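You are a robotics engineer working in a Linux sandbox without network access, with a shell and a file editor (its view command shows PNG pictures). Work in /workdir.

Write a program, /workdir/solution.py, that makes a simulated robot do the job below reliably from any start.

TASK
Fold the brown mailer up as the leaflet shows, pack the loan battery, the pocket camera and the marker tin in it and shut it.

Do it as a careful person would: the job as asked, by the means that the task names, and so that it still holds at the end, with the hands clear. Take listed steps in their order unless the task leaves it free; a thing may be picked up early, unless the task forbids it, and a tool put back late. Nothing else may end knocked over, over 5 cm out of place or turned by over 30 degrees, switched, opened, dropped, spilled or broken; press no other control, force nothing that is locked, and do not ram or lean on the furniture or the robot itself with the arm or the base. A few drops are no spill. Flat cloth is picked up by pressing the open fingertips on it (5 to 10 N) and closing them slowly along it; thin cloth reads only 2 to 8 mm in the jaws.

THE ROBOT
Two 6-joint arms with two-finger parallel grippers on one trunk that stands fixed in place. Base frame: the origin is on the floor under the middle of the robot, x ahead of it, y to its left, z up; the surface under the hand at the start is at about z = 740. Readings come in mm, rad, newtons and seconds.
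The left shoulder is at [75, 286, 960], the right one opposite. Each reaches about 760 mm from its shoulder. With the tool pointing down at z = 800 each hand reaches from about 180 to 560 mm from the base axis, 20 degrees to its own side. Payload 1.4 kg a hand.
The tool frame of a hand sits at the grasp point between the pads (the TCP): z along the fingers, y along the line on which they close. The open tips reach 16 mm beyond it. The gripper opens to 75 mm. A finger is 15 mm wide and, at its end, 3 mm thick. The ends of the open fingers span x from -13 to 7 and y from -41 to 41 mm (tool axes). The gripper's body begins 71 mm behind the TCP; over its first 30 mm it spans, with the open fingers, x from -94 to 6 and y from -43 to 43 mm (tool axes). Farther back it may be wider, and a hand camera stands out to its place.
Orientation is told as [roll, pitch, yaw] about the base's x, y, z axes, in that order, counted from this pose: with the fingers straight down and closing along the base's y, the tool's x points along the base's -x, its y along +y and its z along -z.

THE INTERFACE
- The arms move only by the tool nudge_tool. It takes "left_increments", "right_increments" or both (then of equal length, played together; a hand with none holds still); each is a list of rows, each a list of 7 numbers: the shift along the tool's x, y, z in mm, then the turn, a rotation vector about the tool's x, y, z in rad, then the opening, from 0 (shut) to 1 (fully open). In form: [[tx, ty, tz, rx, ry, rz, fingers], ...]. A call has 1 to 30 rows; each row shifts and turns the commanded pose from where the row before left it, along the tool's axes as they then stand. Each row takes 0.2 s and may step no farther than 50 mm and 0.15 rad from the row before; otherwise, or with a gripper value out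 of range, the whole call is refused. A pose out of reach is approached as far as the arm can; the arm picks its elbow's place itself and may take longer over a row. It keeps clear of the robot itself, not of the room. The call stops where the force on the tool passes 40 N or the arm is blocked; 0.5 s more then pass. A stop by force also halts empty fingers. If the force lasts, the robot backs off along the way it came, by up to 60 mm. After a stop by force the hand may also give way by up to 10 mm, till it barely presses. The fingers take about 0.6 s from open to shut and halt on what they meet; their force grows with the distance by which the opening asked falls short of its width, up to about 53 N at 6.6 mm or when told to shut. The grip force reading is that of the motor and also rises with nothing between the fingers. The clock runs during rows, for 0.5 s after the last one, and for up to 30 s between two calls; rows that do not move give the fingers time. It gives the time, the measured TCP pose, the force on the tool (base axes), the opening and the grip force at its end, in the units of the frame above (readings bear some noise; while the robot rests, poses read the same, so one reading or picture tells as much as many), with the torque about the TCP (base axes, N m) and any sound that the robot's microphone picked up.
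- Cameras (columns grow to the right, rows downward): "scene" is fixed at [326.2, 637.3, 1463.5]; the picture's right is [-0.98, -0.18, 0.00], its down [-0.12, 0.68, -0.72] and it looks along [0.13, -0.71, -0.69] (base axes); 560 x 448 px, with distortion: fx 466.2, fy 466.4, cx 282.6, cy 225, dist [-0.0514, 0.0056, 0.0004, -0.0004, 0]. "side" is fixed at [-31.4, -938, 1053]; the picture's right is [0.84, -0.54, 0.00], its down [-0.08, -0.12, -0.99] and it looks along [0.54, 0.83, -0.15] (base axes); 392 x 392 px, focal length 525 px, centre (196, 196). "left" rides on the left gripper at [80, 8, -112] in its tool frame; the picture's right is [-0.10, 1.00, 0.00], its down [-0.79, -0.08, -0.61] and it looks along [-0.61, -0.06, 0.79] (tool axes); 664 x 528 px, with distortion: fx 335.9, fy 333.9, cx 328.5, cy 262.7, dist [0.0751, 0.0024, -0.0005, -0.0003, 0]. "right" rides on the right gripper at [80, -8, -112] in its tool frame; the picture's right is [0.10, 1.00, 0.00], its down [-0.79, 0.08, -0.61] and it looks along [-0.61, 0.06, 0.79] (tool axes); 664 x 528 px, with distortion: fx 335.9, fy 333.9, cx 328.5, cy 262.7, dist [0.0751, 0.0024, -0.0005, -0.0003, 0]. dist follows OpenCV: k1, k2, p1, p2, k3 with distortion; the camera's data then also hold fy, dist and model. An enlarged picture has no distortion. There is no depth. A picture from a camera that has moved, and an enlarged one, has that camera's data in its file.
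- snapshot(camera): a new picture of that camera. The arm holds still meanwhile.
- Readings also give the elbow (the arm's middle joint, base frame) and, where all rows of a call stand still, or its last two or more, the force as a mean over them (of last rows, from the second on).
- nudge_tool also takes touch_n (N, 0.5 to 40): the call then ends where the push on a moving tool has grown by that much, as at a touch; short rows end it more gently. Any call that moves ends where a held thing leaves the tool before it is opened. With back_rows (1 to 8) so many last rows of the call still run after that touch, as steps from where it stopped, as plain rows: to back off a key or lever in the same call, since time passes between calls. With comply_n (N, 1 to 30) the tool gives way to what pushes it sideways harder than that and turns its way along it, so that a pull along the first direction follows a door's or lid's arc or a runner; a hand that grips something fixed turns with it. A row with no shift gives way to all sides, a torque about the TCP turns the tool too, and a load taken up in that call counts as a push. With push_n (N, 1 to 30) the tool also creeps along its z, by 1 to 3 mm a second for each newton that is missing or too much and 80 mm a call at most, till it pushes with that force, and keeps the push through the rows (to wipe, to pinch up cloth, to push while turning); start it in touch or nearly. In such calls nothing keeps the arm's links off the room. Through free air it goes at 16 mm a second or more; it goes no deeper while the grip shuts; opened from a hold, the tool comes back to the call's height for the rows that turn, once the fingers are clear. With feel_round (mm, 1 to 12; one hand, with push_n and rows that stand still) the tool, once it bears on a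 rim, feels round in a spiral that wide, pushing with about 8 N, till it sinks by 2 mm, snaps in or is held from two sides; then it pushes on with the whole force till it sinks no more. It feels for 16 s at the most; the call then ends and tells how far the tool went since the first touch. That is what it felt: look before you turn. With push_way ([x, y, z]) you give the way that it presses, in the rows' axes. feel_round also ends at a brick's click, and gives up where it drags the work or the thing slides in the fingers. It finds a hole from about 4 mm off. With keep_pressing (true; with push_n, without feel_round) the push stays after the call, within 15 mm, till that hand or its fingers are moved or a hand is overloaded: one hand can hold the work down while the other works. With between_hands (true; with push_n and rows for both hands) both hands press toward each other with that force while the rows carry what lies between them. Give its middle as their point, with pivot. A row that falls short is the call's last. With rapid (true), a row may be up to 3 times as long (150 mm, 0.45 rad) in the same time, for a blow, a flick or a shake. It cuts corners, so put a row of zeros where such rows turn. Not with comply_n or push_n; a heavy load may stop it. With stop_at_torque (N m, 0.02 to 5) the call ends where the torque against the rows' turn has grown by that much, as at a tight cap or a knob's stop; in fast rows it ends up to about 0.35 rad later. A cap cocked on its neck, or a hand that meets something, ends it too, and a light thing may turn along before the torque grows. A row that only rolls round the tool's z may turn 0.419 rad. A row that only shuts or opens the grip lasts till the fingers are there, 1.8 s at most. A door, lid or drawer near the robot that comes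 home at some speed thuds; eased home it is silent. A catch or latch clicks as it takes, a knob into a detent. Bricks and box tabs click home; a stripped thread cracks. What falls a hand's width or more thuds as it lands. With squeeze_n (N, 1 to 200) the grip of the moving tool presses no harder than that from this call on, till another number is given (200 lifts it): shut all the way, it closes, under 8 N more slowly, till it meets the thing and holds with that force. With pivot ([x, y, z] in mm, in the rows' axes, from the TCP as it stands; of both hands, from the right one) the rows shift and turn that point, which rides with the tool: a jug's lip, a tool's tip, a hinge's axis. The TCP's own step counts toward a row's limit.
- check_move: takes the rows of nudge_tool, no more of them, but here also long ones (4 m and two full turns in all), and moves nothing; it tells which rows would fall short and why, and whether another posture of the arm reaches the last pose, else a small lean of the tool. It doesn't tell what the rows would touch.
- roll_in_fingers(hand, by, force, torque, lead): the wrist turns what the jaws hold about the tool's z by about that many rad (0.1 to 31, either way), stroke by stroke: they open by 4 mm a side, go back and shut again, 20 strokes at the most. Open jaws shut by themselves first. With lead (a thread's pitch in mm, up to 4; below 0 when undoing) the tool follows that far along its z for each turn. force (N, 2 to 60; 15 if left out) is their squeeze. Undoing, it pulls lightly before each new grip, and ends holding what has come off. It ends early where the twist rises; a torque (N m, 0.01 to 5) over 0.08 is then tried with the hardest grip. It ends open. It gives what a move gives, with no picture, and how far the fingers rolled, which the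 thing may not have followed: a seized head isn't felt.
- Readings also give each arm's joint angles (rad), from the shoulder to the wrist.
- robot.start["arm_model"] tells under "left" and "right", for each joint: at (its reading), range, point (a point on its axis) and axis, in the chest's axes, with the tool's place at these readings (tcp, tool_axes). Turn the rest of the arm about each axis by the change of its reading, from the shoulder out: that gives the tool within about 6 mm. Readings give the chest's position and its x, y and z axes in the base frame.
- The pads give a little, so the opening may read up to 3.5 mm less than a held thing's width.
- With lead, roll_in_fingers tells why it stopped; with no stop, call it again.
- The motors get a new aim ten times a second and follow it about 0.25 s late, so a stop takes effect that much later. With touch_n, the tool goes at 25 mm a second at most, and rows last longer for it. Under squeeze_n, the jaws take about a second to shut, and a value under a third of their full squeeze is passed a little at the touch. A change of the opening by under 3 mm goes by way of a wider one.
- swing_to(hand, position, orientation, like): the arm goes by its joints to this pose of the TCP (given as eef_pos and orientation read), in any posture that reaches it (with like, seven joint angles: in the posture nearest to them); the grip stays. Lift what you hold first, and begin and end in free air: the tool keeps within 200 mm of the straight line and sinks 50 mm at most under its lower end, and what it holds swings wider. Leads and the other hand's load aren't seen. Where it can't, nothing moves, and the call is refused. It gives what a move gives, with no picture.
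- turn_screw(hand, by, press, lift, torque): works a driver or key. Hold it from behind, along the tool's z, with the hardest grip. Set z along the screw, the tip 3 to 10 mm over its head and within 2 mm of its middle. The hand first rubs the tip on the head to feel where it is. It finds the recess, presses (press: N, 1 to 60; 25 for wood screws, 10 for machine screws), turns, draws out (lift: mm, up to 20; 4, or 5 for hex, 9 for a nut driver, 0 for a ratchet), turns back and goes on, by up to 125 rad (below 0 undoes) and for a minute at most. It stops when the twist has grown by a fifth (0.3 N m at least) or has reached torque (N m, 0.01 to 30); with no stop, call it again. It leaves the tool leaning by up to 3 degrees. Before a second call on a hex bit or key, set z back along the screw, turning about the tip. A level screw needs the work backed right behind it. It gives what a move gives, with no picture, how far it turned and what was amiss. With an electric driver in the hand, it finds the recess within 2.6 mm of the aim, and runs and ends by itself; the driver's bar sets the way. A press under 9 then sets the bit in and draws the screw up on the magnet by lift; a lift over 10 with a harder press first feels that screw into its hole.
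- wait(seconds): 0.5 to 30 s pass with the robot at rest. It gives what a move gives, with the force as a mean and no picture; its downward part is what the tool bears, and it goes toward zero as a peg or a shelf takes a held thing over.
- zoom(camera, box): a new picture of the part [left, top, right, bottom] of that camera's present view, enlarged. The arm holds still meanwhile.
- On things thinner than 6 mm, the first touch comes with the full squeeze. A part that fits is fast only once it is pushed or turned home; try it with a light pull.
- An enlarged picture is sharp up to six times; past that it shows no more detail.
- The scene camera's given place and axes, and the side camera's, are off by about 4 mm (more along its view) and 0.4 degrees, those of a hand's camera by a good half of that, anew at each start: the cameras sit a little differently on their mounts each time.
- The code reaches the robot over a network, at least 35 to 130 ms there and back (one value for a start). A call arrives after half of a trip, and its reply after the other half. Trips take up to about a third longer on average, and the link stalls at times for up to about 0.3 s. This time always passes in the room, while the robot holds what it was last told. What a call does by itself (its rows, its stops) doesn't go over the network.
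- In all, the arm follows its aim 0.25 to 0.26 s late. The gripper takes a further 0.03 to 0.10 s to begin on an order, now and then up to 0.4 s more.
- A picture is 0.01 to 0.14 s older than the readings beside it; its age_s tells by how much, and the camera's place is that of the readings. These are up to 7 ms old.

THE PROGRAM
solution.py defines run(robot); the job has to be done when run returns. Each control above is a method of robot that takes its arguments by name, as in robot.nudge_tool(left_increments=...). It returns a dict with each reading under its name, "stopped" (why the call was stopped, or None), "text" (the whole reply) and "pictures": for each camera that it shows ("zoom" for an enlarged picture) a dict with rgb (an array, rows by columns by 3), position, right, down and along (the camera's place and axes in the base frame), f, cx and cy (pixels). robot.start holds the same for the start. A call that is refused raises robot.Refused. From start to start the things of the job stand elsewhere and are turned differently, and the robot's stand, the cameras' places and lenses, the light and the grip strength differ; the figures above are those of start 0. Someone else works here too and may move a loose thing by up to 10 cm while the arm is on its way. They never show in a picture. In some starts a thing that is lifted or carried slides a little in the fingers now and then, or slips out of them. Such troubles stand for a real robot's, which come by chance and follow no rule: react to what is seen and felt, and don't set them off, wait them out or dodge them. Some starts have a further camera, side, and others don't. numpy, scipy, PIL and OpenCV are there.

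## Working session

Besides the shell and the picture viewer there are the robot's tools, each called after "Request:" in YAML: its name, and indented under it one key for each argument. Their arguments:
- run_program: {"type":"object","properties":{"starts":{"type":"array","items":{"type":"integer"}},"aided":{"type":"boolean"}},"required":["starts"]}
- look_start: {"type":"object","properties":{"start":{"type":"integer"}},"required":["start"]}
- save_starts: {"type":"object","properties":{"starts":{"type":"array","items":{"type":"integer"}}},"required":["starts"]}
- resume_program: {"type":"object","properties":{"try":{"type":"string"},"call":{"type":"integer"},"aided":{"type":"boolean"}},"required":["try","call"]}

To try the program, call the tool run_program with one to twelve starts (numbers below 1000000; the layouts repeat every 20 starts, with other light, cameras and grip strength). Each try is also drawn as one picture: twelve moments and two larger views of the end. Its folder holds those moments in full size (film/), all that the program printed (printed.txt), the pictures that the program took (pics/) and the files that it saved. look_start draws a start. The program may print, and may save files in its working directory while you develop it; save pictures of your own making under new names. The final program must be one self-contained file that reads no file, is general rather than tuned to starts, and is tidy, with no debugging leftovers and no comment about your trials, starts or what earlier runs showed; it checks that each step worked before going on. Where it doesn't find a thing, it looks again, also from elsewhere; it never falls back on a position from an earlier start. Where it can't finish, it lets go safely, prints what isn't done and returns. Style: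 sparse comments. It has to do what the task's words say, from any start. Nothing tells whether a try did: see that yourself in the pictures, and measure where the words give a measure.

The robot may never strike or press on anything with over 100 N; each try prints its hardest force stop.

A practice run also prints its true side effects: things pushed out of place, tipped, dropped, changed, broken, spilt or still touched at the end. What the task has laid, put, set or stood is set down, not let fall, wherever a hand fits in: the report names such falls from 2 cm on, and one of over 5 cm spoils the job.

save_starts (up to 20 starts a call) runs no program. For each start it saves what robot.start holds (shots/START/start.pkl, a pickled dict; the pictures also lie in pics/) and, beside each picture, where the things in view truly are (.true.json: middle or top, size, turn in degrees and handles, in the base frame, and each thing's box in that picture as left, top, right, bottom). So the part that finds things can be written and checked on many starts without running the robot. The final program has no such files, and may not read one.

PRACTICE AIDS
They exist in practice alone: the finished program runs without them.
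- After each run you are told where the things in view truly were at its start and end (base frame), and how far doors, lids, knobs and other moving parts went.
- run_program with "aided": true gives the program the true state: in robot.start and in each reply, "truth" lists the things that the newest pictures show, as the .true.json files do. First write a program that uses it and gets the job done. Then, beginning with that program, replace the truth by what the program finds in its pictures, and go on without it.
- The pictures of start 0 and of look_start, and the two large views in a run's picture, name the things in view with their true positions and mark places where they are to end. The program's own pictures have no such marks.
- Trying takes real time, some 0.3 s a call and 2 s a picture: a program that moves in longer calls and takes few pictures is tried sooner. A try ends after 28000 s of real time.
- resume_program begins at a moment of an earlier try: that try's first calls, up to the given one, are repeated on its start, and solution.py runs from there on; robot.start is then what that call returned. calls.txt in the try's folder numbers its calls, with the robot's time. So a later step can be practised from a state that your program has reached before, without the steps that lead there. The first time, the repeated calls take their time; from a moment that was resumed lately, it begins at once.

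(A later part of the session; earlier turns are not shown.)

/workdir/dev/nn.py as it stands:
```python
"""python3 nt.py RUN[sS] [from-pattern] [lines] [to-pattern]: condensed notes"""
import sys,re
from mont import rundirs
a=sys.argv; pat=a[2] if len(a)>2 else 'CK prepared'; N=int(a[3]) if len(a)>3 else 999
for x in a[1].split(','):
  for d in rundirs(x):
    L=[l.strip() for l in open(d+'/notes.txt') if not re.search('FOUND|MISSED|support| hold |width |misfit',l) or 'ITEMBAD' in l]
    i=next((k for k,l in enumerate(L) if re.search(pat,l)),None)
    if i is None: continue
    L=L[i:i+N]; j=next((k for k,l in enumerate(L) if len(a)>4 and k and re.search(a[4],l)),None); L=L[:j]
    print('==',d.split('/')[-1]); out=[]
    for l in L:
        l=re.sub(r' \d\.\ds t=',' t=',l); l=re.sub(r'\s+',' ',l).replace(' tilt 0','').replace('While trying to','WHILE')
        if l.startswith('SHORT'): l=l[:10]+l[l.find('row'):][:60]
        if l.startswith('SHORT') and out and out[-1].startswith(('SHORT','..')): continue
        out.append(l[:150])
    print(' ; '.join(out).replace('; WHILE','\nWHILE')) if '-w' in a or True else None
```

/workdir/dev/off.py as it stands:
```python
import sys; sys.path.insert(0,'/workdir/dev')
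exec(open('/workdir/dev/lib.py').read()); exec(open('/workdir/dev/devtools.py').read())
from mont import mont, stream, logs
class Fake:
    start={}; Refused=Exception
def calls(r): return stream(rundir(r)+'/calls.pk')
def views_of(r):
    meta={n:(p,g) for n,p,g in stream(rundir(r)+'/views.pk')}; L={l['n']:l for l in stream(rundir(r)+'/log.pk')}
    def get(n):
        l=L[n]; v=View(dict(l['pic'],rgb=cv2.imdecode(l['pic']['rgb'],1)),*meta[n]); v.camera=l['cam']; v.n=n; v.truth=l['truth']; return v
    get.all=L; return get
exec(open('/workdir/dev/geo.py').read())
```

```bash
cd /workdir/dev; cat b_model.py f_track.py devtools.py build.py x11.py x12.py ed1.py
```

```text
# ---------------------------------------------------------------- the mailer
# Mailer frame: origin on the table under the middle of the base, u along the front wall, v toward the lid.
# A panel on the +u side is named with '+', its mirror image with '-'.

CARD = 1.6


def symmetric(half):
    return half + [(-u, v) for u, v in half[::-1]]


def make_panels():
    ear = [(93.4, 53.2), (136, 53.2), (140.5, 58), (140.5, 85), (116, 99.5), (93.4, 101)]
    middle = {
        'base': (None, (0, 51), (-1, 0), symmetric([(95.7, -51), (95.7, 51)])),
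        'front': ('base', (0, -51), (-1, 0), symmetric([(5, -93), (9, -96.5), (10.5, -102.7), (93.4, -102.7), (93.4, -51)])),
        'back': ('base', (0, 51), (1, 0), symmetric([(93.4, 51), (93.4, 102.8)])),
        'lid': ('back', (0, 102.8), (1, 0), symmetric([(87.4, 102.8), (87.4, 202.2)])),
        'tuck': ('lid', (0, 202.2), (1, 0), symmetric([(83.3, 202.2), (83.3, 231), (81, 239), (74, 246.5), (65, 248.9)]))}
    sides = {
        'front ear': ('front', 93.4, [(u, -v) for u, v in ear[::-1]]),
        'back ear': ('back', 93.4, ear),
        'outer': ('base', 95.7, [(95.7, -51.6), (147.7, -51.6), (147.7, 51.6), (95.7, 51.6)]),
        'top': ('outer', 147.7, [(147.7, -48.7), (152.6, -48.5), (152.6, 48.5), (147.7, 48.7)]),
        'inner': ('top', 152.6, [(152.6, -48.5), (203.3, -45.4), (203.3, 45.4), (152.6, 48.5)]),
        'wing': ('lid', 87.4, [(87.4, 104), (96, 106), (107, 113), (116, 123), (124, 134), (131.4, 147), (131.4, 182),
                               (87.4, 197.6)])}
    panels = {name: (parent, vec(*at, CARD / 2), vec(*axis, 0), np.array(outline, float))
              for name, (parent, at, axis, outline) in middle.items()}
    for s, mark in ((1, '+'), (-1, '-')):
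        for name, (parent, u, outline) in sides.items():
            panels[name + mark] = (parent + mark if parent in sides else parent, vec(s * u, 0, CARD / 2), vec(0, -s, 0),
                                   (np.array(outline, float) * [s, 1])[::s])
    return panels


PANELS = make_panels()


def panel_frames(angles):
    """Where each panel lies in the mailer frame, given the crease angles in degrees."""
    frames = {}
    for name, (parent, at, axis, _) in PANELS.items():
        frames[name] = frames.get(parent, np.eye(4)) @ about(at, axis * np.radians(angles.get(name, 0)))
    return frames


def edge_samples(outline, step):
    points, normals = [], []
    for a, b in zip(outline, np.roll(outline, -1, 0)):
        length = np.linalg.norm(b - a)
        if length > 8:
            d = (b - a) / length
            n = max(1, int((length - 5) / step))
            for t in 2.5 + (np.arange(n) + 0.5) / n * (length - 5):
                points.append([*(a + d * t), 0])
                normals.append([d[1], -d[0], 0])
    return np.array(points), np.array(normals)


def inside(outline, p):
    a, b = outline[:, None], np.roll(outline, -1, 0)[:, None]
    rise = b[..., 1] - a[..., 1]
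    cross = a[..., 0] + (p[:, 1] - a[..., 1]) * (b[..., 0] - a[..., 0]) / np.where(rise == 0, 1e-9, rise)
    return (((a[..., 1] > p[:, 1]) != (b[..., 1] > p[:, 1])) & (p[:, 0] < cross)).sum(0) % 2 == 1


def blank_rim():
    parts = [edge_samples(panel[3], 5) for panel in PANELS.values()]
    points, normals = (np.vstack(x) for x in zip(*parts))
    free = ~np.any([inside(panel[3], points + k * normals) for panel in PANELS.values() for k in (1, 6)], 0)
    return points[free] + [0, 0, CARD], normals[free]


RIM, RIM_NORMALS = blank_rim()


# ---------------------------------------------------------------- following the mailer as it is folded

NAMES = list(PANELS)
CORNERS = np.array([np.vstack([p[3], np.repeat(p[3][-1:], 13 - len(p[3]), 0)]) for p in PANELS.values()])


def lineage(name):
    return [] if name is None else lineage(PANELS[name][0]) + [name]


def panel_edges():
    """Points along all outlines: place, outward normal, panel, and whether the card is cut there."""
    parts = [edge_samples(panel[3], 6) for panel in PANELS.values()]
    points, normals = (np.vstack(x) for x in zip(*parts))
    cut = ~np.any([inside(panel[3], points + 0.7 * normals) for panel in PANELS.values()], 0)
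    return points + [0, 0, CARD / 2], normals, np.repeat(np.arange(len(parts)), [len(p[0]) for p in parts]), cut


EDGE_POINTS, EDGE_NORMALS, EDGE_PANEL, EDGE_CUT = panel_edges()
CARRIES = np.array([[a in lineage(b) for b in NAMES] for a in NAMES])


def first_hits(frames, eye, points):
    """How far along the line from the eye to each point (at 1) the nearest panel lies."""
    start = np.einsum('pk,pkj->pj', eye - frames[:, :3, 3], frames[:, :3, :3]) - [0, 0, CARD / 2]
    rays = (points - eye) @ frames[:, :3, :3]
    t = -start[:, 2:] / (rays[..., 2] + 1e-9)
    x, y = start[:, :1] + t * rays[..., 0], start[:, 1:2] + t * rays[..., 1]
    low, high = CORNERS.min(1), CORNERS.max(1)
    p, n = np.nonzero((t > 0) & (x > low[:, :1]) & (x < high[:, :1]) & (y > low[:, 1:]) & (y < high[:, 1:]))
    a, b, x, y = CORNERS[p, :-1], CORNERS[p, 1:], x[p, n, None], y[p, n, None]
    b = np.concatenate([b[:, :-1], a[:, :1]], 1)
    rise = b[..., 1] - a[..., 1]
    hit = (((a[..., 1] > y) != (b[..., 1] > y))
           & (x < a[..., 0] + (y - a[..., 1]) * (b[..., 0] - a[..., 0]) / np.where(rise == 0, 1e-9, rise))).sum(1) % 2 == 1
    nearest = np.full(len(points), np.inf)
    np.minimum.at(nearest, n[hit], t[p, n][hit])
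    return nearest


def edge_layers(view):
    """Per pixel: red tint, strength of lines, card, mat."""
    if not hasattr(view, 'layers'):
        smooth = cv2.GaussianBlur(view.rgb, (0, 0), 1.0)
        light = np.log(cv2.GaussianBlur(view.rgb[..., 1], (0, 0), 0.7) + 12)
        lines = cv2.GaussianBlur(np.hypot(*np.gradient(light)), (0, 0), 1.2)
        view.layers = np.dstack([np.clip(tints(view.rgb)[0], -0.55, 0.25), lines, is_card(smooth), is_mat(smooth)]).astype(np.float32)
    return view.layers


def match_edges(view, frames, reach, chosen=slice(None)):
    """For the model's edges in view: point, panel, normal, how far out along it the edge shows, if found, if it could be."""
    eye, F = view.place[:3, 3], frames[EDGE_PANEL[chosen]]
    P = np.einsum('nij,nj->ni', F[:, :3, :3], EDGE_POINTS[chosen]) + F[:, :3, 3]
    out = np.einsum('nij,nj->ni', F[:, :3, :3], EDGE_NORMALS[chosen])
    along, distance = np.cross(F[:, :3, 2], out), np.linalg.norm(P - eye, axis=1)
    m = np.cross(P - eye, along) / distance[:, None]
    size = np.linalg.norm(m, axis=1)
    m *= (np.where((m * out).sum(1) < 0, -1, 1) / (size + 1e-9))[:, None]
    own, beyond = (first_hits(frames, eye, np.vstack([P - 0.3 * m, P + 3 * m])).reshape(2, -1) - 1) * distance
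    outline = np.isinf(beyond)
    use = (own > -3) & (size > 0.3) & (outline | (EDGE_CUT[chosen] & (beyond > 4))) & ((P - eye) @ view.place[:3, 2] > 0.55 * distance)
    P, m, along, outline, F = (x[use] for x in (P, m, along, outline, F))
    if not len(P):
        return P, EDGE_PANEL[:0], m, np.zeros(0), np.zeros(0, bool), np.zeros(0, bool)
    step = max(0.4, reach / 20)
    side, half = int(round(max(2.4 / step, 2))), int(round(max(0.8 / step, 1)))
    offsets = step * np.arange(-int(reach / step) - side, int(reach / step) + side + 1)
    uv = view.project(P + (outline * CARD / 2 * abs((m * F[:, :3, 2]).sum(1)))[:, None] * m)
    across, tangent = view.project(P + m) - view.project(P), view.project(P + along) - view.project(P)
    line = np.float32(uv[:, None] + across[:, None] * offsets[:, None])
    red, lines, card, mat = sum(cv2.remap(edge_layers(view), line + np.float32(k * tangent[:, None]), None, cv2.INTER_LINEAR)
                                for k in (-2, 0, 2)).transpose(2, 0, 1) / 3
    drop = (np.roll(red, half, 1) - np.roll(red, -half, 1))[:, side:-side] / 0.15
    ridge = (lines[:, side:-side] - (lines[:, :-2 * side] + lines[:, 2 * side:]) / 2) / 0.012
    score = np.where(outline[:, None], drop, ridge)
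    valid = (card[:, :-2 * side] > 0.6) & (np.where(outline[:, None], mat, card)[:, 2 * side:] > 0.6) & (score > 1)
    valid[:, 1:-1] &= (score[:, 1:-1] >= score[:, :-2]) & (score[:, 1:-1] >= score[:, 2:])
    at, height = peaks(score, valid * np.exp(-0.7 * (offsets[side:-side] / reach) ** 2) * np.minimum(1, 4 / np.maximum(score, 1)))
    clear = (card + mat)[:, [0, -1]].min(1) > 0.6
    return P, EDGE_PANEL[chosen][use], m, offsets[side] + step * at, height > 0, clear & (outline | (card[:, -1] > 0.6))


def stacked(place, angles):
    return place @ np.array(list(panel_frames(angles).values()))


def support(views, place, angles, chosen=slice(None), reach=2.4):
    """The numbers of model edge points that the pictures confirm and that they refute."""
    matches = [match_edges(view, stacked(place, angles), reach, chosen) for view in views]
    return sum(m[4].sum() for m in matches), sum((m[5] & ~m[4]).sum() for m in matches)


def lowest(name):
    return 0 if PANELS[name][0] == 'base' or 'top' in name else -25


def refine(views, place, angles, spreads, reaches, chosen=slice(None), slip=15.0):
    """Fits the place and the creases named in spreads to the edges; returns them with the standard errors."""
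    free = [NAMES.index(name) for name in spreads]
    x0 = np.r_[place[:2, 3], np.degrees(yaw_of(place)), [angles.get(name, 0) for name in spreads]]
    x, prior = x0.copy(), np.diag(np.r_[slip, slip, slip / 2, list(spreads.values())] ** -2.0)
    for reach in reaches:
        frames = stacked(place, angles)
        P, panel, m, miss, found, _ = (np.concatenate(a) for a in zip(*[match_edges(view, frames, reach, chosen) for view in views]))
        P, panel, m, miss = P[found], panel[found], m[found], miss[found]
        turns = [(place[:3, 3], UP, True)] + [(apply(frames[i], PANELS[NAMES[i]][1]), frames[i, :3, :3] @ PANELS[NAMES[i]][2],
                                               CARRIES[i, panel]) for i in free]
        J = np.column_stack([m[:, :2]] + [(np.cross(axis, P - at) * m).sum(1) * moved * np.pi / 180 for at, axis, moved in turns])
        step = np.zeros(len(x))
        for scale in np.array([0.8, 0.4, 0.25, 0.2]) * reach:
            weight = 0.25 / (1 + ((miss - J @ step) / max(scale, 0.6)) ** 2) / max(scale, 0.6) ** 2
            normal = J.T @ (J * weight[:, None]) + prior
            step = np.linalg.solve(normal, J.T @ (weight * miss) + prior @ (x0 - x))
        x = np.maximum(x + step, np.r_[[-np.inf] * 3, [lowest(name) for name in spreads]])
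        place, angles = planar(x[0], x[1], np.radians(x[2])), {**angles, **dict(zip(spreads, x[3:]))}
    return place, angles, dict(zip(('x', 'y', 'yaw', *spreads), np.sqrt(np.diag(np.linalg.inv(normal)))))


def search(views, place, angles):
    """The place near a poor guess at which the most of the mailer falls on card."""
    points = np.vstack([apply(F, EDGE_POINTS[EDGE_PANEL == i][::4] - 4 * EDGE_NORMALS[EDGE_PANEL == i][::4])
                        for i, F in enumerate(panel_frames(angles).values())])
    shifts = np.stack(np.meshgrid(*[np.arange(-120, 121, 8.0)] * 2, [0]), -1).reshape(-1, 3)
    maps = [edge_layers(view)[..., 2] - 2 * edge_layers(view)[..., 3] for view in views]
    best = (-np.inf, place)
    for yaw in np.radians(np.arange(-60, 61, 5)):
        turned = about(apply(place, points.mean(0)), yaw * UP) @ place
        P = apply(turned, points) + shifts[:, None]
        scores = sum(cv2.remap(m, np.float32(view.project(P)), None, cv2.INTER_NEAREST).mean(1) for m, view in zip(maps, views))
        scores = scores - np.linalg.norm(shifts, axis=1) / 2000 - abs(yaw) / 20
        best = max(best, (scores.max(), shifted(turned, shifts[scores.argmax()])), key=lambda x: x[0])
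    return best[1]


def merit(views, place, angles, chosen=slice(None), reach=2.4):
    return np.dot(support(views, place, angles, chosen, reach), (1, -0.7))


def scan(views, place, angles, name, low, high):
    """The angle of a crease that fits the pictures best, and by how much it beats the present one."""
    chosen = CARRIES[NAMES.index(name), EDGE_PANEL] if 'outer' not in name or high > 40 else EDGE_PANEL == NAMES.index(name)
    tries = np.r_[angles[name], np.arange(low, high + 1, 5.0)]
    scores = [merit(views, place, {**angles, name: a}, chosen, 4) - abs(a - angles[name]) / 30 for a in tries]
    return tries[np.argmax(scores)], max(scores) - scores[0]


def follow(views, place, angles, ranges, locked, wary=False):
    """The mailer's place and crease angles. Creases named in ranges are searched there; the rest stay near their values."""
    sure = ~CARRIES[[NAMES.index(name) for name in ranges if wary]].any(0)[EDGE_PANEL]
    place, angles, _ = refine(views, place, angles, {}, (30, 20, 12, 8, 5), sure)
    loose = {name: 3.0 for name in NAMES[1:] if abs(angles[name]) > 1 and name not in locked}
    for name, limits in ranges.items():
        angles, loose[name] = {**angles, name: scan(views, place, angles, name, *limits)[0]}, 8.0
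    place, angles, _ = refine(views, place, angles, loose, (8, 5, 3, 2.4))
    doubted = {}
    for name in [name for name in NAMES[1:] if name not in locked and 'inner' not in name]:
        confirmed, refuted = support(views, place, angles, CARRIES[NAMES.index(name), EDGE_PANEL], 3)
        if refuted > 3 + 0.4 * confirmed:
            angle, gain = scan(views, place, angles, name, lowest(name), 150)
            if gain > 7 + abs(angle - angles[name]) / 8:
                angles, doubted[name] = {**angles, name: angle}, 8.0
    return refine(views, place, angles, {**loose, **doubted}, (8, 5, 3, 2.4) if doubted else (2.4,))


def track(views, place, angles, ranges, locked):
    """Follows the mailer from where it was. If the pictures do not bear that out, it may have moved far or tipped onto its lid."""
    def guesses():
        yield place, angles, False
        yield place, angles, True
        for guess in [angles, {**angles, **{name: np.mean(limits) for name, limits in ranges.items()}}][:1 + bool(ranges)]:
            if 10 < guess['back'] < 55:
                yield place, {**guess, 'base': guess['back']}, False
            yield search(views, place, guess), guess, True
    fits = []
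    for start, guess, wary in guesses():
        fit = follow(views, start, guess, ranges, locked, wary)
        confirmed, refuted = support(views, *fit[:2])
        note('support', confirmed, refuted)
        fits.append((confirmed - 0.7 * refuted - 6 * len(fits), fit))
        if confirmed > 30 + 1.8 * refuted:
            break
    place, angles, errors = max(fits, key=lambda fit: fit[0])[1]
    return place, {name: angles[name] for name in NAMES[1:]}, errors
import pickle, time, os, copy, glob
np.set_printoptions(precision=1,suppress=True,linewidth=200)
DRY=False; SHOW=True; HELP=False
_print=print
def print(*a,**k):
    if '/runs/' not in os.getcwd(): return _print(*a,**k)
    with open('notes.txt','a') as o: _print(*a,file=o)
    if str(a[0]).startswith(('END','FAILED','Stopped','The mailer is')): _print(*a)
class Spy:
    """dev wrapper: counts calls, logs pictures and replies"""
    def __init__(s,robot,n=0):
        s.r=robot; s.start=robot.start; s.Refused=robot.Refused; s.n=n; s.tag=''; s.truth={}; s.note(robot.start); s.k=0; s.t=0
    def note(s,r):
        for t in r.get('truth') or []: s.truth[t['name']]=dict(t,n=s.n)
    def __getattr__(s,k):
        def f(**a):
            r=getattr(s.r,k)(**a); s.n+=1; s.note(r); s.t=r.get('time',s.t)
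            with open('calls.pk','ab') as o: pickle.dump((s.n,k,a,{x:y for x,y in r.items() if x not in('pictures','truth')}),o)
            for c,p in r.get('pictures',{}).items():
                p=dict(p,rgb=cv2.imencode('.jpg',p['rgb'],[cv2.IMWRITE_JPEG_QUALITY,97,cv2.IMWRITE_JPEG_SAMPLING_FACTOR,cv2.IMWRITE_JPEG_SAMPLING_FACTOR_444])[1])
                with open('log.pk','ab') as o: pickle.dump(dict(cam=a.get('camera',c),pic=p,tag=f'{s.n} {s.tag}',truth=r.get('truth'),n=s.n),o)
                s.k+=1
            if r.get('heard'): print('   HEARD',s.n,r['heard'])
            for l in r.get('text','').split('\n'):
                if 'out of reach' in l: print('   SHORT',s.n,l[:200])
            return r
        return f
SPY=[None]
def note(*a):
    if not DRY: print('  ',SPY[0].n if SPY[0] else '',*a)
_look=Rig.look
def look(self,*a):
    v=_look(self,*a); v.n=self.robot.n; v.camera=a[0]
    with open('views.pk','ab') as o: pickle.dump((v.n,v.place,self.gains[a[0]]),o)
    return v
Rig.look=look
def freeze(o):
    if type(o).__name__ in ('Arm','Table'): return ('@',type(o).__name__,freeze(o.__dict__))
    if type(o).__name__ in ('Rig','Spy'): return ('@@',)
    if isinstance(o,dict): return {k:freeze(v) for k,v in o.items() if k!='pictures'}
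    if isinstance(o,(list,tuple)): return type(o)(freeze(v) for v in o)
    return o
def thaw(o,rig):
    if isinstance(o,tuple) and len(o) and isinstance(o[0],str) and o[0]=='@':
        c=globals()[o[1]]; x=c.__new__(c); x.__dict__.update(thaw(o[2],rig)); return x
    if isinstance(o,tuple) and len(o) and isinstance(o[0],str) and o[0]=='@@': return rig
    if isinstance(o,dict): return {k:thaw(v,rig) for k,v in o.items()}
    if isinstance(o,(list,tuple)): return type(o)(thaw(v,rig) for v in o)
    return o
def rundir(r):
    r=str(r).split('s'); return sorted(glob.glob(f'/workdir/runs/{int(r[0]):03d}_start'+(r[1] if r[1:] else '*')))[0]
def save(b,name=''):
    if DRY: return
    rig=b.rig; pickle.dump((rig.robot.n,freeze(rig.__dict__),freeze({k:v for k,v in b.__dict__.items() if k not in('rig','views')}),rig.robot.truth),open(f'ck_{rig.robot.n}.pkl','wb'))
    if name: print('CK',name,rig.robot.n,'t',rig.reply['time'])
def resume(robot,run,call):
    n,d,more,*truth=pickle.load(open(f'{rundir(run)}/ck_{call}.pkl','rb')); rig=Rig.__new__(Rig); rig.__dict__.update(thaw(d,rig)); rig.robot=SPY[0]=Spy(robot,n)
    if truth: rig.robot.truth=truth[0]
    if hasattr(robot,'snapshot'): rig.robot.start=dict(robot.start,pictures=rig.robot.snapshot(camera='scene')['pictures'])
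    b=Bench(rig,None); b.__dict__.update(thaw(more,rig)); return b
TN={'base':'','front':'front wall','back':'back wall','lid':'lid','tuck':'tuck flap'}
for _m,_s in(('+','right'),('-','left')):
    for _a,_b in (('front ear','front ear'),('back ear','back ear'),('outer','outer wall'),('top','wall top'),('inner','inner wall'),('wing','lid wing')): TN[_a+_m]=_s+' '+_b
TITEM={'battery':'loan battery','camera':'pocket camera','tin':'marker tin'}
def tangles(spy,age=10**6):
    return {k:spy.truth['brown mailer '+n]['now'] for k,n in TN.items() if n and 'brown mailer '+n in spy.truth and spy.truth['brown mailer '+n]['n']>=spy.n-age}
def tplace(spy,name='brown mailer'):
    t=spy.truth[name]; return planar(*t['centre'][:2],np.radians(t['yaw']))
def short(k): return k.replace('front ear','fe').replace('back ear','be').replace('outer','o').replace('inner','i').replace('top','t').replace('wing','w').replace('front','F').replace('back','B')
LAST={}
def changed(a):
    s=' '.join(f'{short(k)}={v:.0f}' for k,v in a.items() if abs(v-LAST.get(k,0))>1.5)
    LAST.update({k:v for k,v in a.items() if abs(v-LAST.get(k,0))>1.5}); return s
def show(b,tag,cam='scene'):
    if DRY or not SHOW: return
    rig=b.rig; spy=rig.robot; spy.tag=str(tag)
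    if cam=='scene': rig.look('scene',apply(b.place,[0,30,40]),230)
    else: rig.look(cam)
    spy.tag=''; t=spy.truth.get('brown mailer'); pos=''
    if t and t['n']==spy.n and hasattr(b,'off'):
        d=difference(inv(b.place)@b.off@tplace(spy)); pos=f"| {d[0]:.0f},{d[1]:.0f},{np.degrees(d[5]):.0f} tilt {t['tilt']}"
    print(f"   {spy.n} {tag}: ",changed(tangles(spy,0)),pos)
_track=track
def track(views,place,angles,ranges,locked):
    spy=SPY[0]; t0=time.process_time(); p,a,e=_track(views,place,angles,ranges,locked); b=BENCH[0]
    with open('tracks.pk','ab') as o: pickle.dump(dict(ns=[v.n for v in views],place=place,angles=angles,ranges=ranges,locked=list(locked),off=getattr(b,'off',None),truth=dict(spy.truth)),o)
    if 'brown mailer' not in spy.truth or not hasattr(b,'off'):
        print(f'  {spy.n} SEE',changed(a),np.r_[p[:2,3],np.degrees(yaw_of(p))]); return p,a,e
    T=b.off@tplace(spy); d=difference(inv(T)@p); ta=tangles(spy,len(views)); m=difference(inv(place)@T)
    def merged(x): return {k:(v+x.get('inner'+k[3:],0) if k[:3]=='top' else v) for k,v in x.items() if k[:5]!='inner' and k not in locked}
    err={k:merged(a)[k]-v for k,v in merged({k:v for k,v in tangles(spy).items()}).items() if k in ta}
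    bad=np.hypot(*d[:2])>4 or abs(d[5])>.035 or any(abs(x)>7 for x in err.values())
    print(f'  {spy.n} SEE',changed(ta),f'| moved {m[0]:.0f},{m[1]:.0f},{np.degrees(m[5]):.0f} | err {d[0]:.1f},{d[1]:.1f},{np.degrees(d[5]):.1f}',' '.join(f'{short(k)}:{x:+.0f}' for k,x in err.items() if abs(x)>2.5),f'{time.process_time()-t0:.1f}s t={spy.t:.0f}','TRACKBAD' if bad else '')
    if bad and HELP: return T,{**a,**{k:v for k,v in ta.items() if k not in locked}},e
    return p,a,e
BENCH=[None]
_init=Bench.__init__
def init(self,*a): _init(self,*a); BENCH[0]=self
Bench.__init__=init
_inspect=Bench.inspect
def inspect(self,*a,**k):
    if DRY:
        for s in HAND:
            if s not in self.holds: self.watch(s)
        return
    _inspect(self,*a,**k); save(self)
Bench.inspect=inspect
def anchor(b):
    if 'brown mailer' in SPY[0].truth: b.off=b.place@inv(tplace(SPY[0])); note('off',difference(b.off)*[1,1,1,57,57,57])
def stash(b,*a):
    b.lead,b.first,b.second=a; return ''
def fresh(robot):
    SPY[0]=Spy(robot); return SPY[0]

def tthing(name):
    spy=SPY[0]; b=BENCH[0]
    if TITEM[name] not in spy.truth: return None
    T=tplace(spy,TITEM[name])@(planar(0,0,-np.pi/2,0)@pose(p=[-9,0,0]) if name=='camera' else np.eye(4))
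    return getattr(b,'off',np.eye(4))@T
_find=find_thing
def find_thing(b,view,name,*a):
    f=_find(b,view,name,*a); T=tthing(name); spy=SPY[0]
    if T is None:
        if f is not None: print('  ',view.n,'FOUND',name,f[0][:2,3],round(f[1],2))
        return f
    uv=view.project(T[:3,3]); inview=(uv>25).all() and (uv<np.array(view.rgb.shape[1::-1])-25).all()
    if f is None:
        if inview: print('  ',view.n,'MISSED',name,view.camera,uv)
    else:
        d=difference(inv(T)@f[0]); a=np.degrees(d[5]); a={'tin':0,'battery':(a+90)%180-90,'camera':a}[name]
        print('  ',view.n,'FOUND',name,view.camera,d[:2],round(a),round(f[1],2),f[2] if f[2]!=THINGS[name][0] else '','ITEMBAD' if np.hypot(*d[:2])>6 or abs(a)>8 else '')
    return f
def guarded(f):
    import traceback
    try: f()
    except (Unfinished,Mishap) as e: print('FAILED',str(e)[:80],'<'.join(x.name for x in traceback.extract_tb(e.__traceback__)[::-1][:5]))
    print('END t',SPY[0].t,'calls',SPY[0].n,'cpu',round(time.process_time()))
import sys,glob
parts=sorted(glob.glob('/workdir/dev/[a-k]_*.py'))
src=''.join(open(p).read() for p in parts)
open('/workdir/dev/lib.py','w').write(src)
if len(sys.argv)>1:
    if sys.argv[1]=='final': open('/workdir/solution.py','w').write(src)
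    else: open('/workdir/solution.py','w').write(src+'\n'+open('/workdir/dev/devtools.py').read()+'\n'+open('/workdir/dev/'+sys.argv[1]).read())
_run=run
def run(robot):
    guarded(lambda:_run(fresh(robot)))
def run(robot):
    b=resume(robot,'61s34',470)
    guarded(lambda:shut_lid(b,-b.lead))
import re
def sub(f,a,b,count=1):
    s=open(f).read()
    assert a in s,(f,a)
    open(f,'w').write(s.replace(a,b,count))
def between(f,a,b,new):
    s=open(f).read(); i=s.index(a); j=s.index(b,i) if b else len(s)
    open(f,'w').write(s[:i]+new+s[j:])
```

```bash
cd /workdir/dev; python3 nn.py 67s32 "STAGE shut" 60 | cut -c1-170; echo ======; python3 nn.py 67s22 "STAGE shut" 34 | cut -c1-170; cat geo.py | head -40; cat dry.py | head -60
```

```text
== 067_start32
557 STAGE shut the lid ; 557 STEP fold the tuck flap ; 561 pinched 1.3: lid=6 | -1,1,0 ; 564 tuck over: lid=-5 tuck=85 | -1,2,1 ; 570 SEE B=84 lid=-0 | moved -2,2,1 | err
WHILE tuck the flap in: the lid does not follow the fingers ; 638 SEE lid=22 tuck=46 t-=92 | moved -1,-4,-3 | err -0.3,-0.7,-0.5 tuck:-5 t=1146 ; 638 STEP fold the tuck f
======
== 067_start22
534 STAGE shut the lid ; 534 STEP fold the tuck flap ; 538 pinched 1.5: | -0,2,0 ; 541 tuck over: lid=-4 tuck=85 | -0,2,0 ; 547 SEE lid=1 | moved -0,2,0 | err 0.2,-0.7,0.
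from scipy.spatial import ConvexHull, cKDTree
def _hull(P,step):
    P=np.array(P,float); h=ConvexHull(P); out=[P[h.vertices]]
    for s in h.simplices:
        a,b,c=P[s]; n=int(max(np.linalg.norm(a-b),np.linalg.norm(a-c),np.linalg.norm(b-c))/step*1.5)+1
        out.append([a+(b-a)*i/n+(c-a)*j/n for i in range(n+1) for j in range(n+1-i)])
    S=np.vstack(out); _,i=np.unique(np.round(S/step),axis=0,return_index=True)
    return P,h.simplices,np.vstack([P[h.vertices],S[i]])
def _box(x,y,z): return [(a,b,c) for a in x for b in y for c in z]
def _cyl(a,b,r):
    a,b=np.array(a,float),np.array(b,float); R=tool_axes(b-a,[.3,.5,.8]); t=np.arange(10)*np.pi/5
    ring=np.c_[np.cos(t),np.sin(t),0*t]@R.T*r; return np.vstack([a+ring,b+ring])
_S=[(15.6,-6,2.4),(12,-10,3.8),(-10,-32,7.7),(-40,-62,20),(-58,-90,30),(-68,-90,30)]
FING=[_hull(_box((a[1],6),(0,a[2]),(a[0],))+_box((b[1],6),(0,b[2]),(b[0],)),st) for a,b,st in zip(_S,_S[1:],(2,4,6,8,10))]
TOOLP={'body':_hull(_box((-94,6),(-43,43),(-71,-86)),10),'body2':_hull(_box((-85,-10),(-30,30),(-86,-105)),12),'motor':_hull(_cyl((-44,0,-86),(-44,0,-200),30),12),
 'stick':_hull(_box((-20,80),(-8,8),(-115,-126)),10),'cam':_hull(_box((68,106),(-24,24),(-102,-138)),10)}
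LINKS={(3,'j5'):_hull(_cyl((30,0,-74),(92,0,-74),32),14),(3,'j4'):_hull(_cyl((0,-40,0),(0,40,0),34),14),(3,'l4'):_hull(_box((0,50),(-28,28),(-70,10)),14),
 (2,'fore'):_hull(_cyl((0,0,55),(245,0,60),38),18),(1,'upper'):_hull(_cyl((0,0,0),(0,0,280),45),22)}
def bodies(hand,T,grip):
    q,m=inverse(hand,T); F=chain(hand,q); out=[]
    for s in (1,-1):
        M=T@pose(np.diag([1.,s,1]),[0,s*37.5*grip,0])
        out+=[('finger' if i>1 else 'tip',M,h) for i,h in enumerate(FING)]
    out+=[(k,T,h) for k,h in TOOLP.items()]+[(k,F[i],h) for (i,k),h in LINKS.items()]
    return out,m
def cloud(hand,T,grip):
    b,m=bodies(hand,T,grip)
    return np.vstack([apply(M,h[2]) for _,M,h in b]),np.concatenate([[k]*len(h[2]) for k,_,h in b]),m
def panel_dist(P,outline):
    a=outline; d=np.roll(outline,-1,0)-a
    t=np.clip(((P[:,None,:2]-a)*d).sum(2)/(d*d).sum(1),0,1); e=np.linalg.norm(P[:,None,:2]-a-t[...,None]*d,axis=2).min(1)
    return np.hypot(np.where(inside(outline,P),0,e),P[:,2]-CARD/2)-CARD/2
def clear(hands,B=None,ang={},edge=None,lim=12):
    """hands: {hand:(T,grip)} -> text of near things"""
    C={h:cloud(h,*x) for h,x in hands.items()}; out={}
    for h,(P,k,m) in C.items():
        out[h[0]+':reach']=(m*100,'')
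        nt=k!='tip'; i=P[nt,2].argmin(); out[h[0]+':table']=(P[nt,2][i]-TABLE,k[nt][i])
        nu=k!='upper'; d=np.linalg.norm(np.maximum(np.abs(P[nu]-[0,0,830])-[165,430,30],0),axis=1); out[h[0]+':shelf']=(d.min(),k[nu][d.argmin()])
        if edge is not None:
"""python3 dry.py xc yc yaw lim [draw calls]: runs the folding without the robot and lists tight clearances"""
import sys; exec(open("/workdir/dev/off.py").read())
DRY=True; LOG=[]; LIM=6; LOW=np.full((200,260),999.); QUIET=False; SKIP=('table',)
def play(self,paths,**o):
    n=max(map(len,paths.values())); b=BENCH[0]; worst={}; line=sys._getframe(1); names=[]
    while line: names.append(line.f_code.co_name); line=line.f_back
    for i in range(n):
        for h,p in paths.items(): self[h].row(*p[min(i,len(p)-1)]); self[h].q=self[h].aim
        if i%2==0 or i==n-1:
            hands={h:(self[h].target,self[h].grip) for h in HANDS}
            for h in paths:
                Q=apply(inv(b.place),cloud(h,*hands[h])[0]); Q=Q[(Q[:,2]<90)&(abs(Q[:,0])<640)&(abs(Q[:,1])<490)]
                np.minimum.at(LOW,(np.int32(Q[:,1]/5+100),np.int32(Q[:,0]/5+130)),Q[:,2])
            for k,(d,w) in clear(hands,b.place,b.angles,getattr(b,'edge',None),LIM).items():
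                if w=='tip' or (k[0] not in [h[0] for h in paths] and k!='arms'): continue
                if QUIET and not any(x in k for x in QUIET): continue
                if d<worst.get(k,(99,))[0]: worst[k]=(d,f'{w}@{i}')
    if BEHIND and len(paths)==1:
        ang,fixed=BEHIND[-1]; h=[x for x in HANDS if x not in paths][0]
        for k,(d,w) in clear({h:hands[h]},b.place@inv(panel_frames(ang)[fixed]),{**b.angles,**ang},None,LIM+4).items():
            if w!='tip' and k[2:] not in('table','reach','shelf') and not QUIET: worst['HELD '+k]=(d,w)
    BEHIND.clear()
    LOG.append((hands,b.place,dict(b.angles)))
    if worst: print(len(LOG)-1,'<'.join(x for x in names[:5] if x not in('move','go','run','<module>','<lambda>','ensure','_inspect')),n,ctext(worst))
    self.rows=getattr(self,'rows',0)+n+3; self.clicks+=1
BEHIND=[]; _behind=Bench.behind
def behind(self,s,panel,angles,spot,att,force=0.,fixed='base',face=-1):
    BEHIND.append((angles,fixed)); return _behind(self,s,panel,angles,spot,att,force,fixed,face)
Bench.behind=behind
def wait(self,s): self.rows+=s*5
Rig.settle=lambda s,h:None; Rig.play=play; Rig.wait=wait; Rig.width=lambda s,h:max(3,75*s[h].grip)
def drybench(xc,yc,yaw=-90):
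    st=pickle.load(open('/workdir/shots/7/start.pkl','rb')); Fake.start=st; rig=Rig(Fake()); b=Bench(rig,planar(xc,yc,np.radians(yaw))); b.edge=xc-(150 if xc<410 else 100)
    for h in HANDS: rig[h].aim=rig[h].q=rig[h].solve(parked(h))[0]; rig[h].command=parked(h)
    return b
if __name__=='__main__':
    b=drybench(*map(float,sys.argv[1:4])); LIM=float(sys.argv[4])
    if LIM<0: LIM=-LIM; QUIET=('reach','shelf','leaflet','arms')
    sd=int(os.environ.get('S',1)); b.inspect(); fold_back(b,sd); b.home=planar(max(405,min(b.place[0,3],417)),b.place[1,3],-np.pi/2); b.edge=b.place[0,3]-(150 if b.place[0,3]<410 else 100); b.angles['top'+MARK[-sd]]=21
    fold_front_and_ears(b,sd); b.angles.update(front=88,back=88); fold_sides(b,sd); np.save('low.npy',LOW); b.inspect(); fold_wings(b,sd); lid_gap=lambda b:0; shut_lid(b,-sd)
    print(len(LOG),'calls',b.rig.rows*.2,'s')
    if len(sys.argv)>5: sheet([draw(*LOG[i],label=str(i),size=360,span=560) for i in eval(sys.argv[5])],4)
```

```bash
cd /workdir/dev; python3 nn.py 67s32 "STAGE shut" 60 | fold -w 400 | head -20; echo ======; python3 nn.py 67s22 "STAGE shut" 34 | fold -w 400; echo =====; python3 nn.py 67s53 "STAGE shut" 34 | fold -w 400
```

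```text
== 067_start32
557 STAGE shut the lid ; 557 STEP fold the tuck flap ; 561 pinched 1.3: lid=6 | -1,1,0 ; 564 tuck over: lid=-5 tuck=85 | -1,2,1 ; 570 SEE B=84 lid=-0 | moved -2,2,1 | err -0.1,-1.9,-0.9 t=1088 ; 576 SEE tuck=47 | moved 0,2,1 | err 0.1,-1.3,-0.8 t=1095 ; 576 STEP tuck the flap in ; 579 corner [ 92. -44.3 49.5] ; 580 settle right False 6.1 ; 585 steered 36 [-23.2 -0. -15.5] [0. 0. 0.]: B=92 lid=6 tu
ck=74 i-=88 | -0,0,-0 ; 587 steered 42 [-17.3 -0. -15.5] [-16.3 0. -10.9]: lid=15 | -0,-1,-0 ; 589 steered 48 [-15. -0. -17.] [-22. 0. -21.7]: lid=21 | -1,-1,-1 ; 591 steered 54 [-12.2 -0. -18.6] [-22. 0. -22.]: lid=28 | -2,-1,-1 ; 593 steered 54 [-12.1 -0. -18.4] [-22. 0. -22.]: | -2,-1,-1 ; 595 steered 54 [-12.1 -0. -18.6] [-22. 0. -22.]: | -2,-1,-1 ; 597 steered 54 [-12.1 -0. -18.6] [-22. 0. -2
2.]: | -2,-1,-1 ; 599 steered 54 [-12.1 -0. -18.5] [-22. 0. -22.]: | -2,-1,-1 ; 601 steered 54 [-11.8 -0. -18.5] [-22. 0. -22.]: | -2,-1,-1 ; 603 steered 54 [-11.7 -0. -18. ] [-22. 0. -22.]: | -2,-1,-1 ; 605 steered 54 [-11.7 -0. -18. ] [-22. 0. -22.]: | -2,-1,-1 ; 607 steered 54 [-11.6 -0. -18. ] [-22. 0. -22.]: | -2,-1,-1 ; 609 steered 54 [-11.6 -0. -18. ] [-22. 0. -22.]: | -2,-1,-1 ; 611 steere
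d 54 [-11.6 -0. -18. ] [-22. 0. -22.]: | -2,-1,-1 ; 613 steered 54 [-11.6 -0. -18. ] [-22. 0. -22.]: | -2,-1,-1 ; 615 steered 54 [-11.6 -0. -18. ] [-22. 0. -22.]: | -2,-1,-1 ; 617 steered 54 [-11.6 -0. -17.8] [-22. 0. -22.]: | -2,-1,-1 ; 619 steered 54 [-11.6 -0. -17.8] [-22. 0. -22.]: | -2,-1,-1 ; 621 steered 54 [-11.6 -0. -17.8] [-22. 0. -22.]: | -3,-1,-1 ; 623 steered 54 [-11.6 -0. -17.8] [-22.
 0. -22.]: | -3,-1,-1 ; 625 steered 54 [-11.5 -0. -17.8] [-22. 0. -22.]: | -3,-1,-1 ; 627 steered 54 [-11.5 -0. -17.8] [-22. 0. -22.]: | -3,-1,-1 ; 629 steered 54 [-11.5 -0. -17.8] [-22. 0. -22.]: | -3,-1,-1 ; 631 steered 54 [-11.5 -0. -17.8] [-22. 0. -22.]: | -3,-1,-1 
WHILE tuck the flap in: the lid does not follow the fingers ; 638 SEE lid=22 tuck=46 t-=92 | moved -1,-4,-3 | err -0.3,-0.7,-0.5 tuck:-5 t=1146 ; 638 STEP fold the tuck flap ; 641 corner [ 91.5 -43.8 49.6] ; 645 pinched 1.5: tuck=40 | 0,1,1 ; 648 tuck over: lid=2 tuck=88 | -1,1,1 ; 654 SEE B=84 lid=11 tuck=46 | moved -1,1,1 | err 0.2,-0.6,-0.0 tuck:+11 t=1181 TRACKBAD ; 654 STEP tuck the flap in ;
 659 steered 36 [3.1 0. 3.4] [0. 0. 0.]: lid=64 tuck=51 | -0,1,0 ; 661 steered 42 [-0.2 0. 0.3] [2.1 0. 2.4]: lid=68 | -0,1,0 ; 663 steered 48 [-1.2 0. -0.9] [2. 0. 2.6]: lid=73 | -0,1,0 ; 665 steered 54 [-3.2 0. -9.2] [1.1 0. 1.9]: | -0,1,0 ; 667 steered 54 [-3.6 0. -8.4] [-1.1 0. -4.6]: | -1,2,1 ; 669 steered 54 [-8.2 0. -8.9] [ -3.6 0. -10.4]: | -6,9,5 ; 671 steered 54 [-8.2 0. -8.4] [ -9.4 0. 
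-16.6]: tuck=53 | -7,10,5 ; 673 steered 54 [-7.7 -0. -7.9] [-15.1 0. -22. ]: tuck=55 | -8,11,6 ; 675 steered 54 [-7.2 -0. -9.1] [-20.5 0. -22. ]: | -8,11,6 ; 677 steered 54 [-7.2 -0. -9.1] [-22. 0. -22.]: | -8,11,6 ; 679 steered 54 [-7.2 -0. -9.1] [-22. 0. -22.]: | -8,11,6 ; 681 steered 54 [-7. -0. -9.1] [-22. 0. -22.]: w+=95 | -8,11,6 ; 683 steered 54 [-7. -0. -9.1] [-22. 0. -22.]: | -8,11,6 ; 68
5 steered 54 [-7. -0. -9.1] [-22. 0. -22.]: | -8,11,6 ; 687 steered 54 [-7. -0. -9.1] [-22. 0. -22.]: | -8,11,6 ; 689 steered 54 [-7. -0. -9.1] [-22. 0. -22.]: | -8,11,6 ; 691 steered 54 [-6.8 -0. -8.9] [-22. 0. -22.]: | -8,11,6 ; 693 steered 54 [-6.8 -0. -8.9] [-22. 0. -22.]: w+=96 | -8,11,6 ; 695 steered 54 [-6.6 -0. -8.9] [-22. 0. -22.]: | -8,11,6
======
== 067_start22
534 STAGE shut the lid ; 534 STEP fold the tuck flap ; 538 pinched 1.5: | -0,2,0 ; 541 tuck over: lid=-4 tuck=85 | -0,2,0 ; 547 SEE lid=1 | moved -0,2,0 | err 0.2,-0.7,0.1 t=1038 ; 553 SEE tuck=47 | moved -0,1,-0 | err -0.7,-1.2,0.1 tuck:+8 t=1045 TRACKBAD ; 553 STEP tuck the flap in ; 556 corner [ 92.1 -44.2 48.9] ; 561 steered 36 [-3.9 -0. -6.9] [0. 0. 0.]: B=91 lid=32 tuck=110 | 1,1,-0 ; 563 st
eered 42 [-1.5 -0. -1.6] [-2.8 0. -4.9]: lid=42 tuck=113 | 1,1,-0 ; 565 steered 48 [-0.2 -0. -0.7] [-3.8 0. -6. ]: lid=49 | 1,1,-0 ; 567 steered 54 [-1.2 -0. -0.2] [-3.9 0. -6.5]: lid=55 | 1,1,-0 ; 569 steered 60 [-0.8 -0. -1.1] [-4.8 0. -6.6]: lid=61 | 1,1,-0 ; 571 steered 66 [-0.4 -0. 0.4] [-5.4 0. -7.4]: lid=68 tuck=112 | 1,1,-0 ; 573 steered 72 [-0.9 -0. -1.3] [-5.6 0. -7.1]: lid=73 | 1,1,-0 ;
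 575 entered, opened: lid=77 tuck=99 | 1,1,-0 ; 579 pressed: lid=91 tuck=88 | 1,1,-0 ; 582 released: | -0,2,-0 ; 587 gaps [np.float64(-1.5), np.float64(-2.5)] ; 592 SEE | moved -0,2,-0 | err -0.5,-0.7,-0.4 lid:-8 t=1128 TRACKBAD ; 596 gaps [np.float64(-1.5), np.float64(-2.5)] ; The mailer is folded, packed and shut. ; END t 1141.3 calls 599 cpu 22
=====
== 067_start53
531 STAGE shut the lid ; 531 STEP fold the tuck flap ; 535 pinched 1.4: | 1,1,-0 ; 538 tuck over: lid=-2 tuck=83 | 2,1,-0 ; 544 SEE B=84 lid=3 | moved 2,1,-0 | err -1.5,-0.2,0.0 w+:+4 t=1040 ; 550 SEE tuck=44 | moved 1,0,-0 | err -1.3,-0.6,0.0 tuck:+23 t=1046 TRACKBAD ; 550 STEP tuck the flap in ; 553 corner [ 92.5 -43.3 50.5] ; 558 steered 36 [-23.8 0. -14.5] [0. 0. 0.]: B=92 lid=10 tuck=43 i+=88
 | 2,-1,2 ; 560 steered 42 [-16.7 0. -14.5] [-16.7 0. -10.2]: lid=19 | 2,-1,2 ; 562 steered 48 [-16. 0. -15.1] [-22. 0. -20.3]: lid=27 tuck=45 | 2,-1,2 ; 564 steered 54 [-13.5 0. -16.2] [-22. 0. -22.]: B=90 lid=34 | 2,-1,2 ; 566 steered 54 [-13.5 0. -15.8] [-22. 0. -22.]: | 2,-1,2 ; 568 steered 54 [-13.5 0. -15.7] [-22. 0. -22.]: | 2,-1,2 ; 570 steered 54 [-13.5 0. -15.7] [-22. 0. -22.]: | 2,-1,2 
; 572 steered 54 [-13.5 0. -15.7] [-22. 0. -22.]: | 2,-1,2 ; 574 steered 54 [-13.4 0. -15.7] [-22. 0. -22.]: | 2,-1,2 ; 576 steered 54 [-13.4 0. -15.7] [-22. 0. -22.]: | 2,-1,2 ; 578 steered 54 [-13.4 0. -15.7] [-22. 0. -22.]: | 2,-1,2 ; 580 steered 54 [-13.4 0. -15.7] [-22. 0. -22.]: | 2,-1,2 ; 582 steered 54 [-13.4 0. -15.7] [-22. 0. -22.]: | 2,-1,2 ; 584 steered 54 [-13.5 0. -15.8] [-22. 0. -22
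.]: | 2,-1,2 ; 586 steered 54 [-13.5 0. -15.8] [-22. 0. -22.]: | 2,-1,2 ; 588 steered 54 [-13.5 0. -15.8] [-22. 0. -22.]: | 2,-1,2 ; 590 steered 54 [-13.5 0. -15.8] [-22. 0. -22.]: | 2,-1,2 ; 592 steered 54 [-13.5 0. -15.8] [-22. 0. -22.]: | 2,-1,2 ; 594 steered 54 [-13.5 0. -15.8] [-22. 0. -22.]: | 3,-1,2 ; 596 steered 54 [-13.5 0. -15.3] [-22. 0. -22.]: | 3,-1,2 ; 598 steered 54 [-13.5 0. -15.3]
 [-22. 0. -22.]: | 3,-1,2 ; 600 steered 54 [-13.5 0. -15.3] [-22. 0. -22.]: | 3,-1,2 ; 602 steered 54 [-13.5 0. -15.3] [-22. 0. -22.]: | 3,-1,2 ; 604 steered 54 [-13.4 0. -15.3] [-22. 0. -22.]: | 3,-1,2 
WHILE tuck the flap in: the lid does not follow the fingers ; 611 SEE lid=22 tuck=30 t-=91 | moved -27,-51,-10 | err -1.2,-0.5,0.6 tuck:+19 t=1096 TRACKBAD
```

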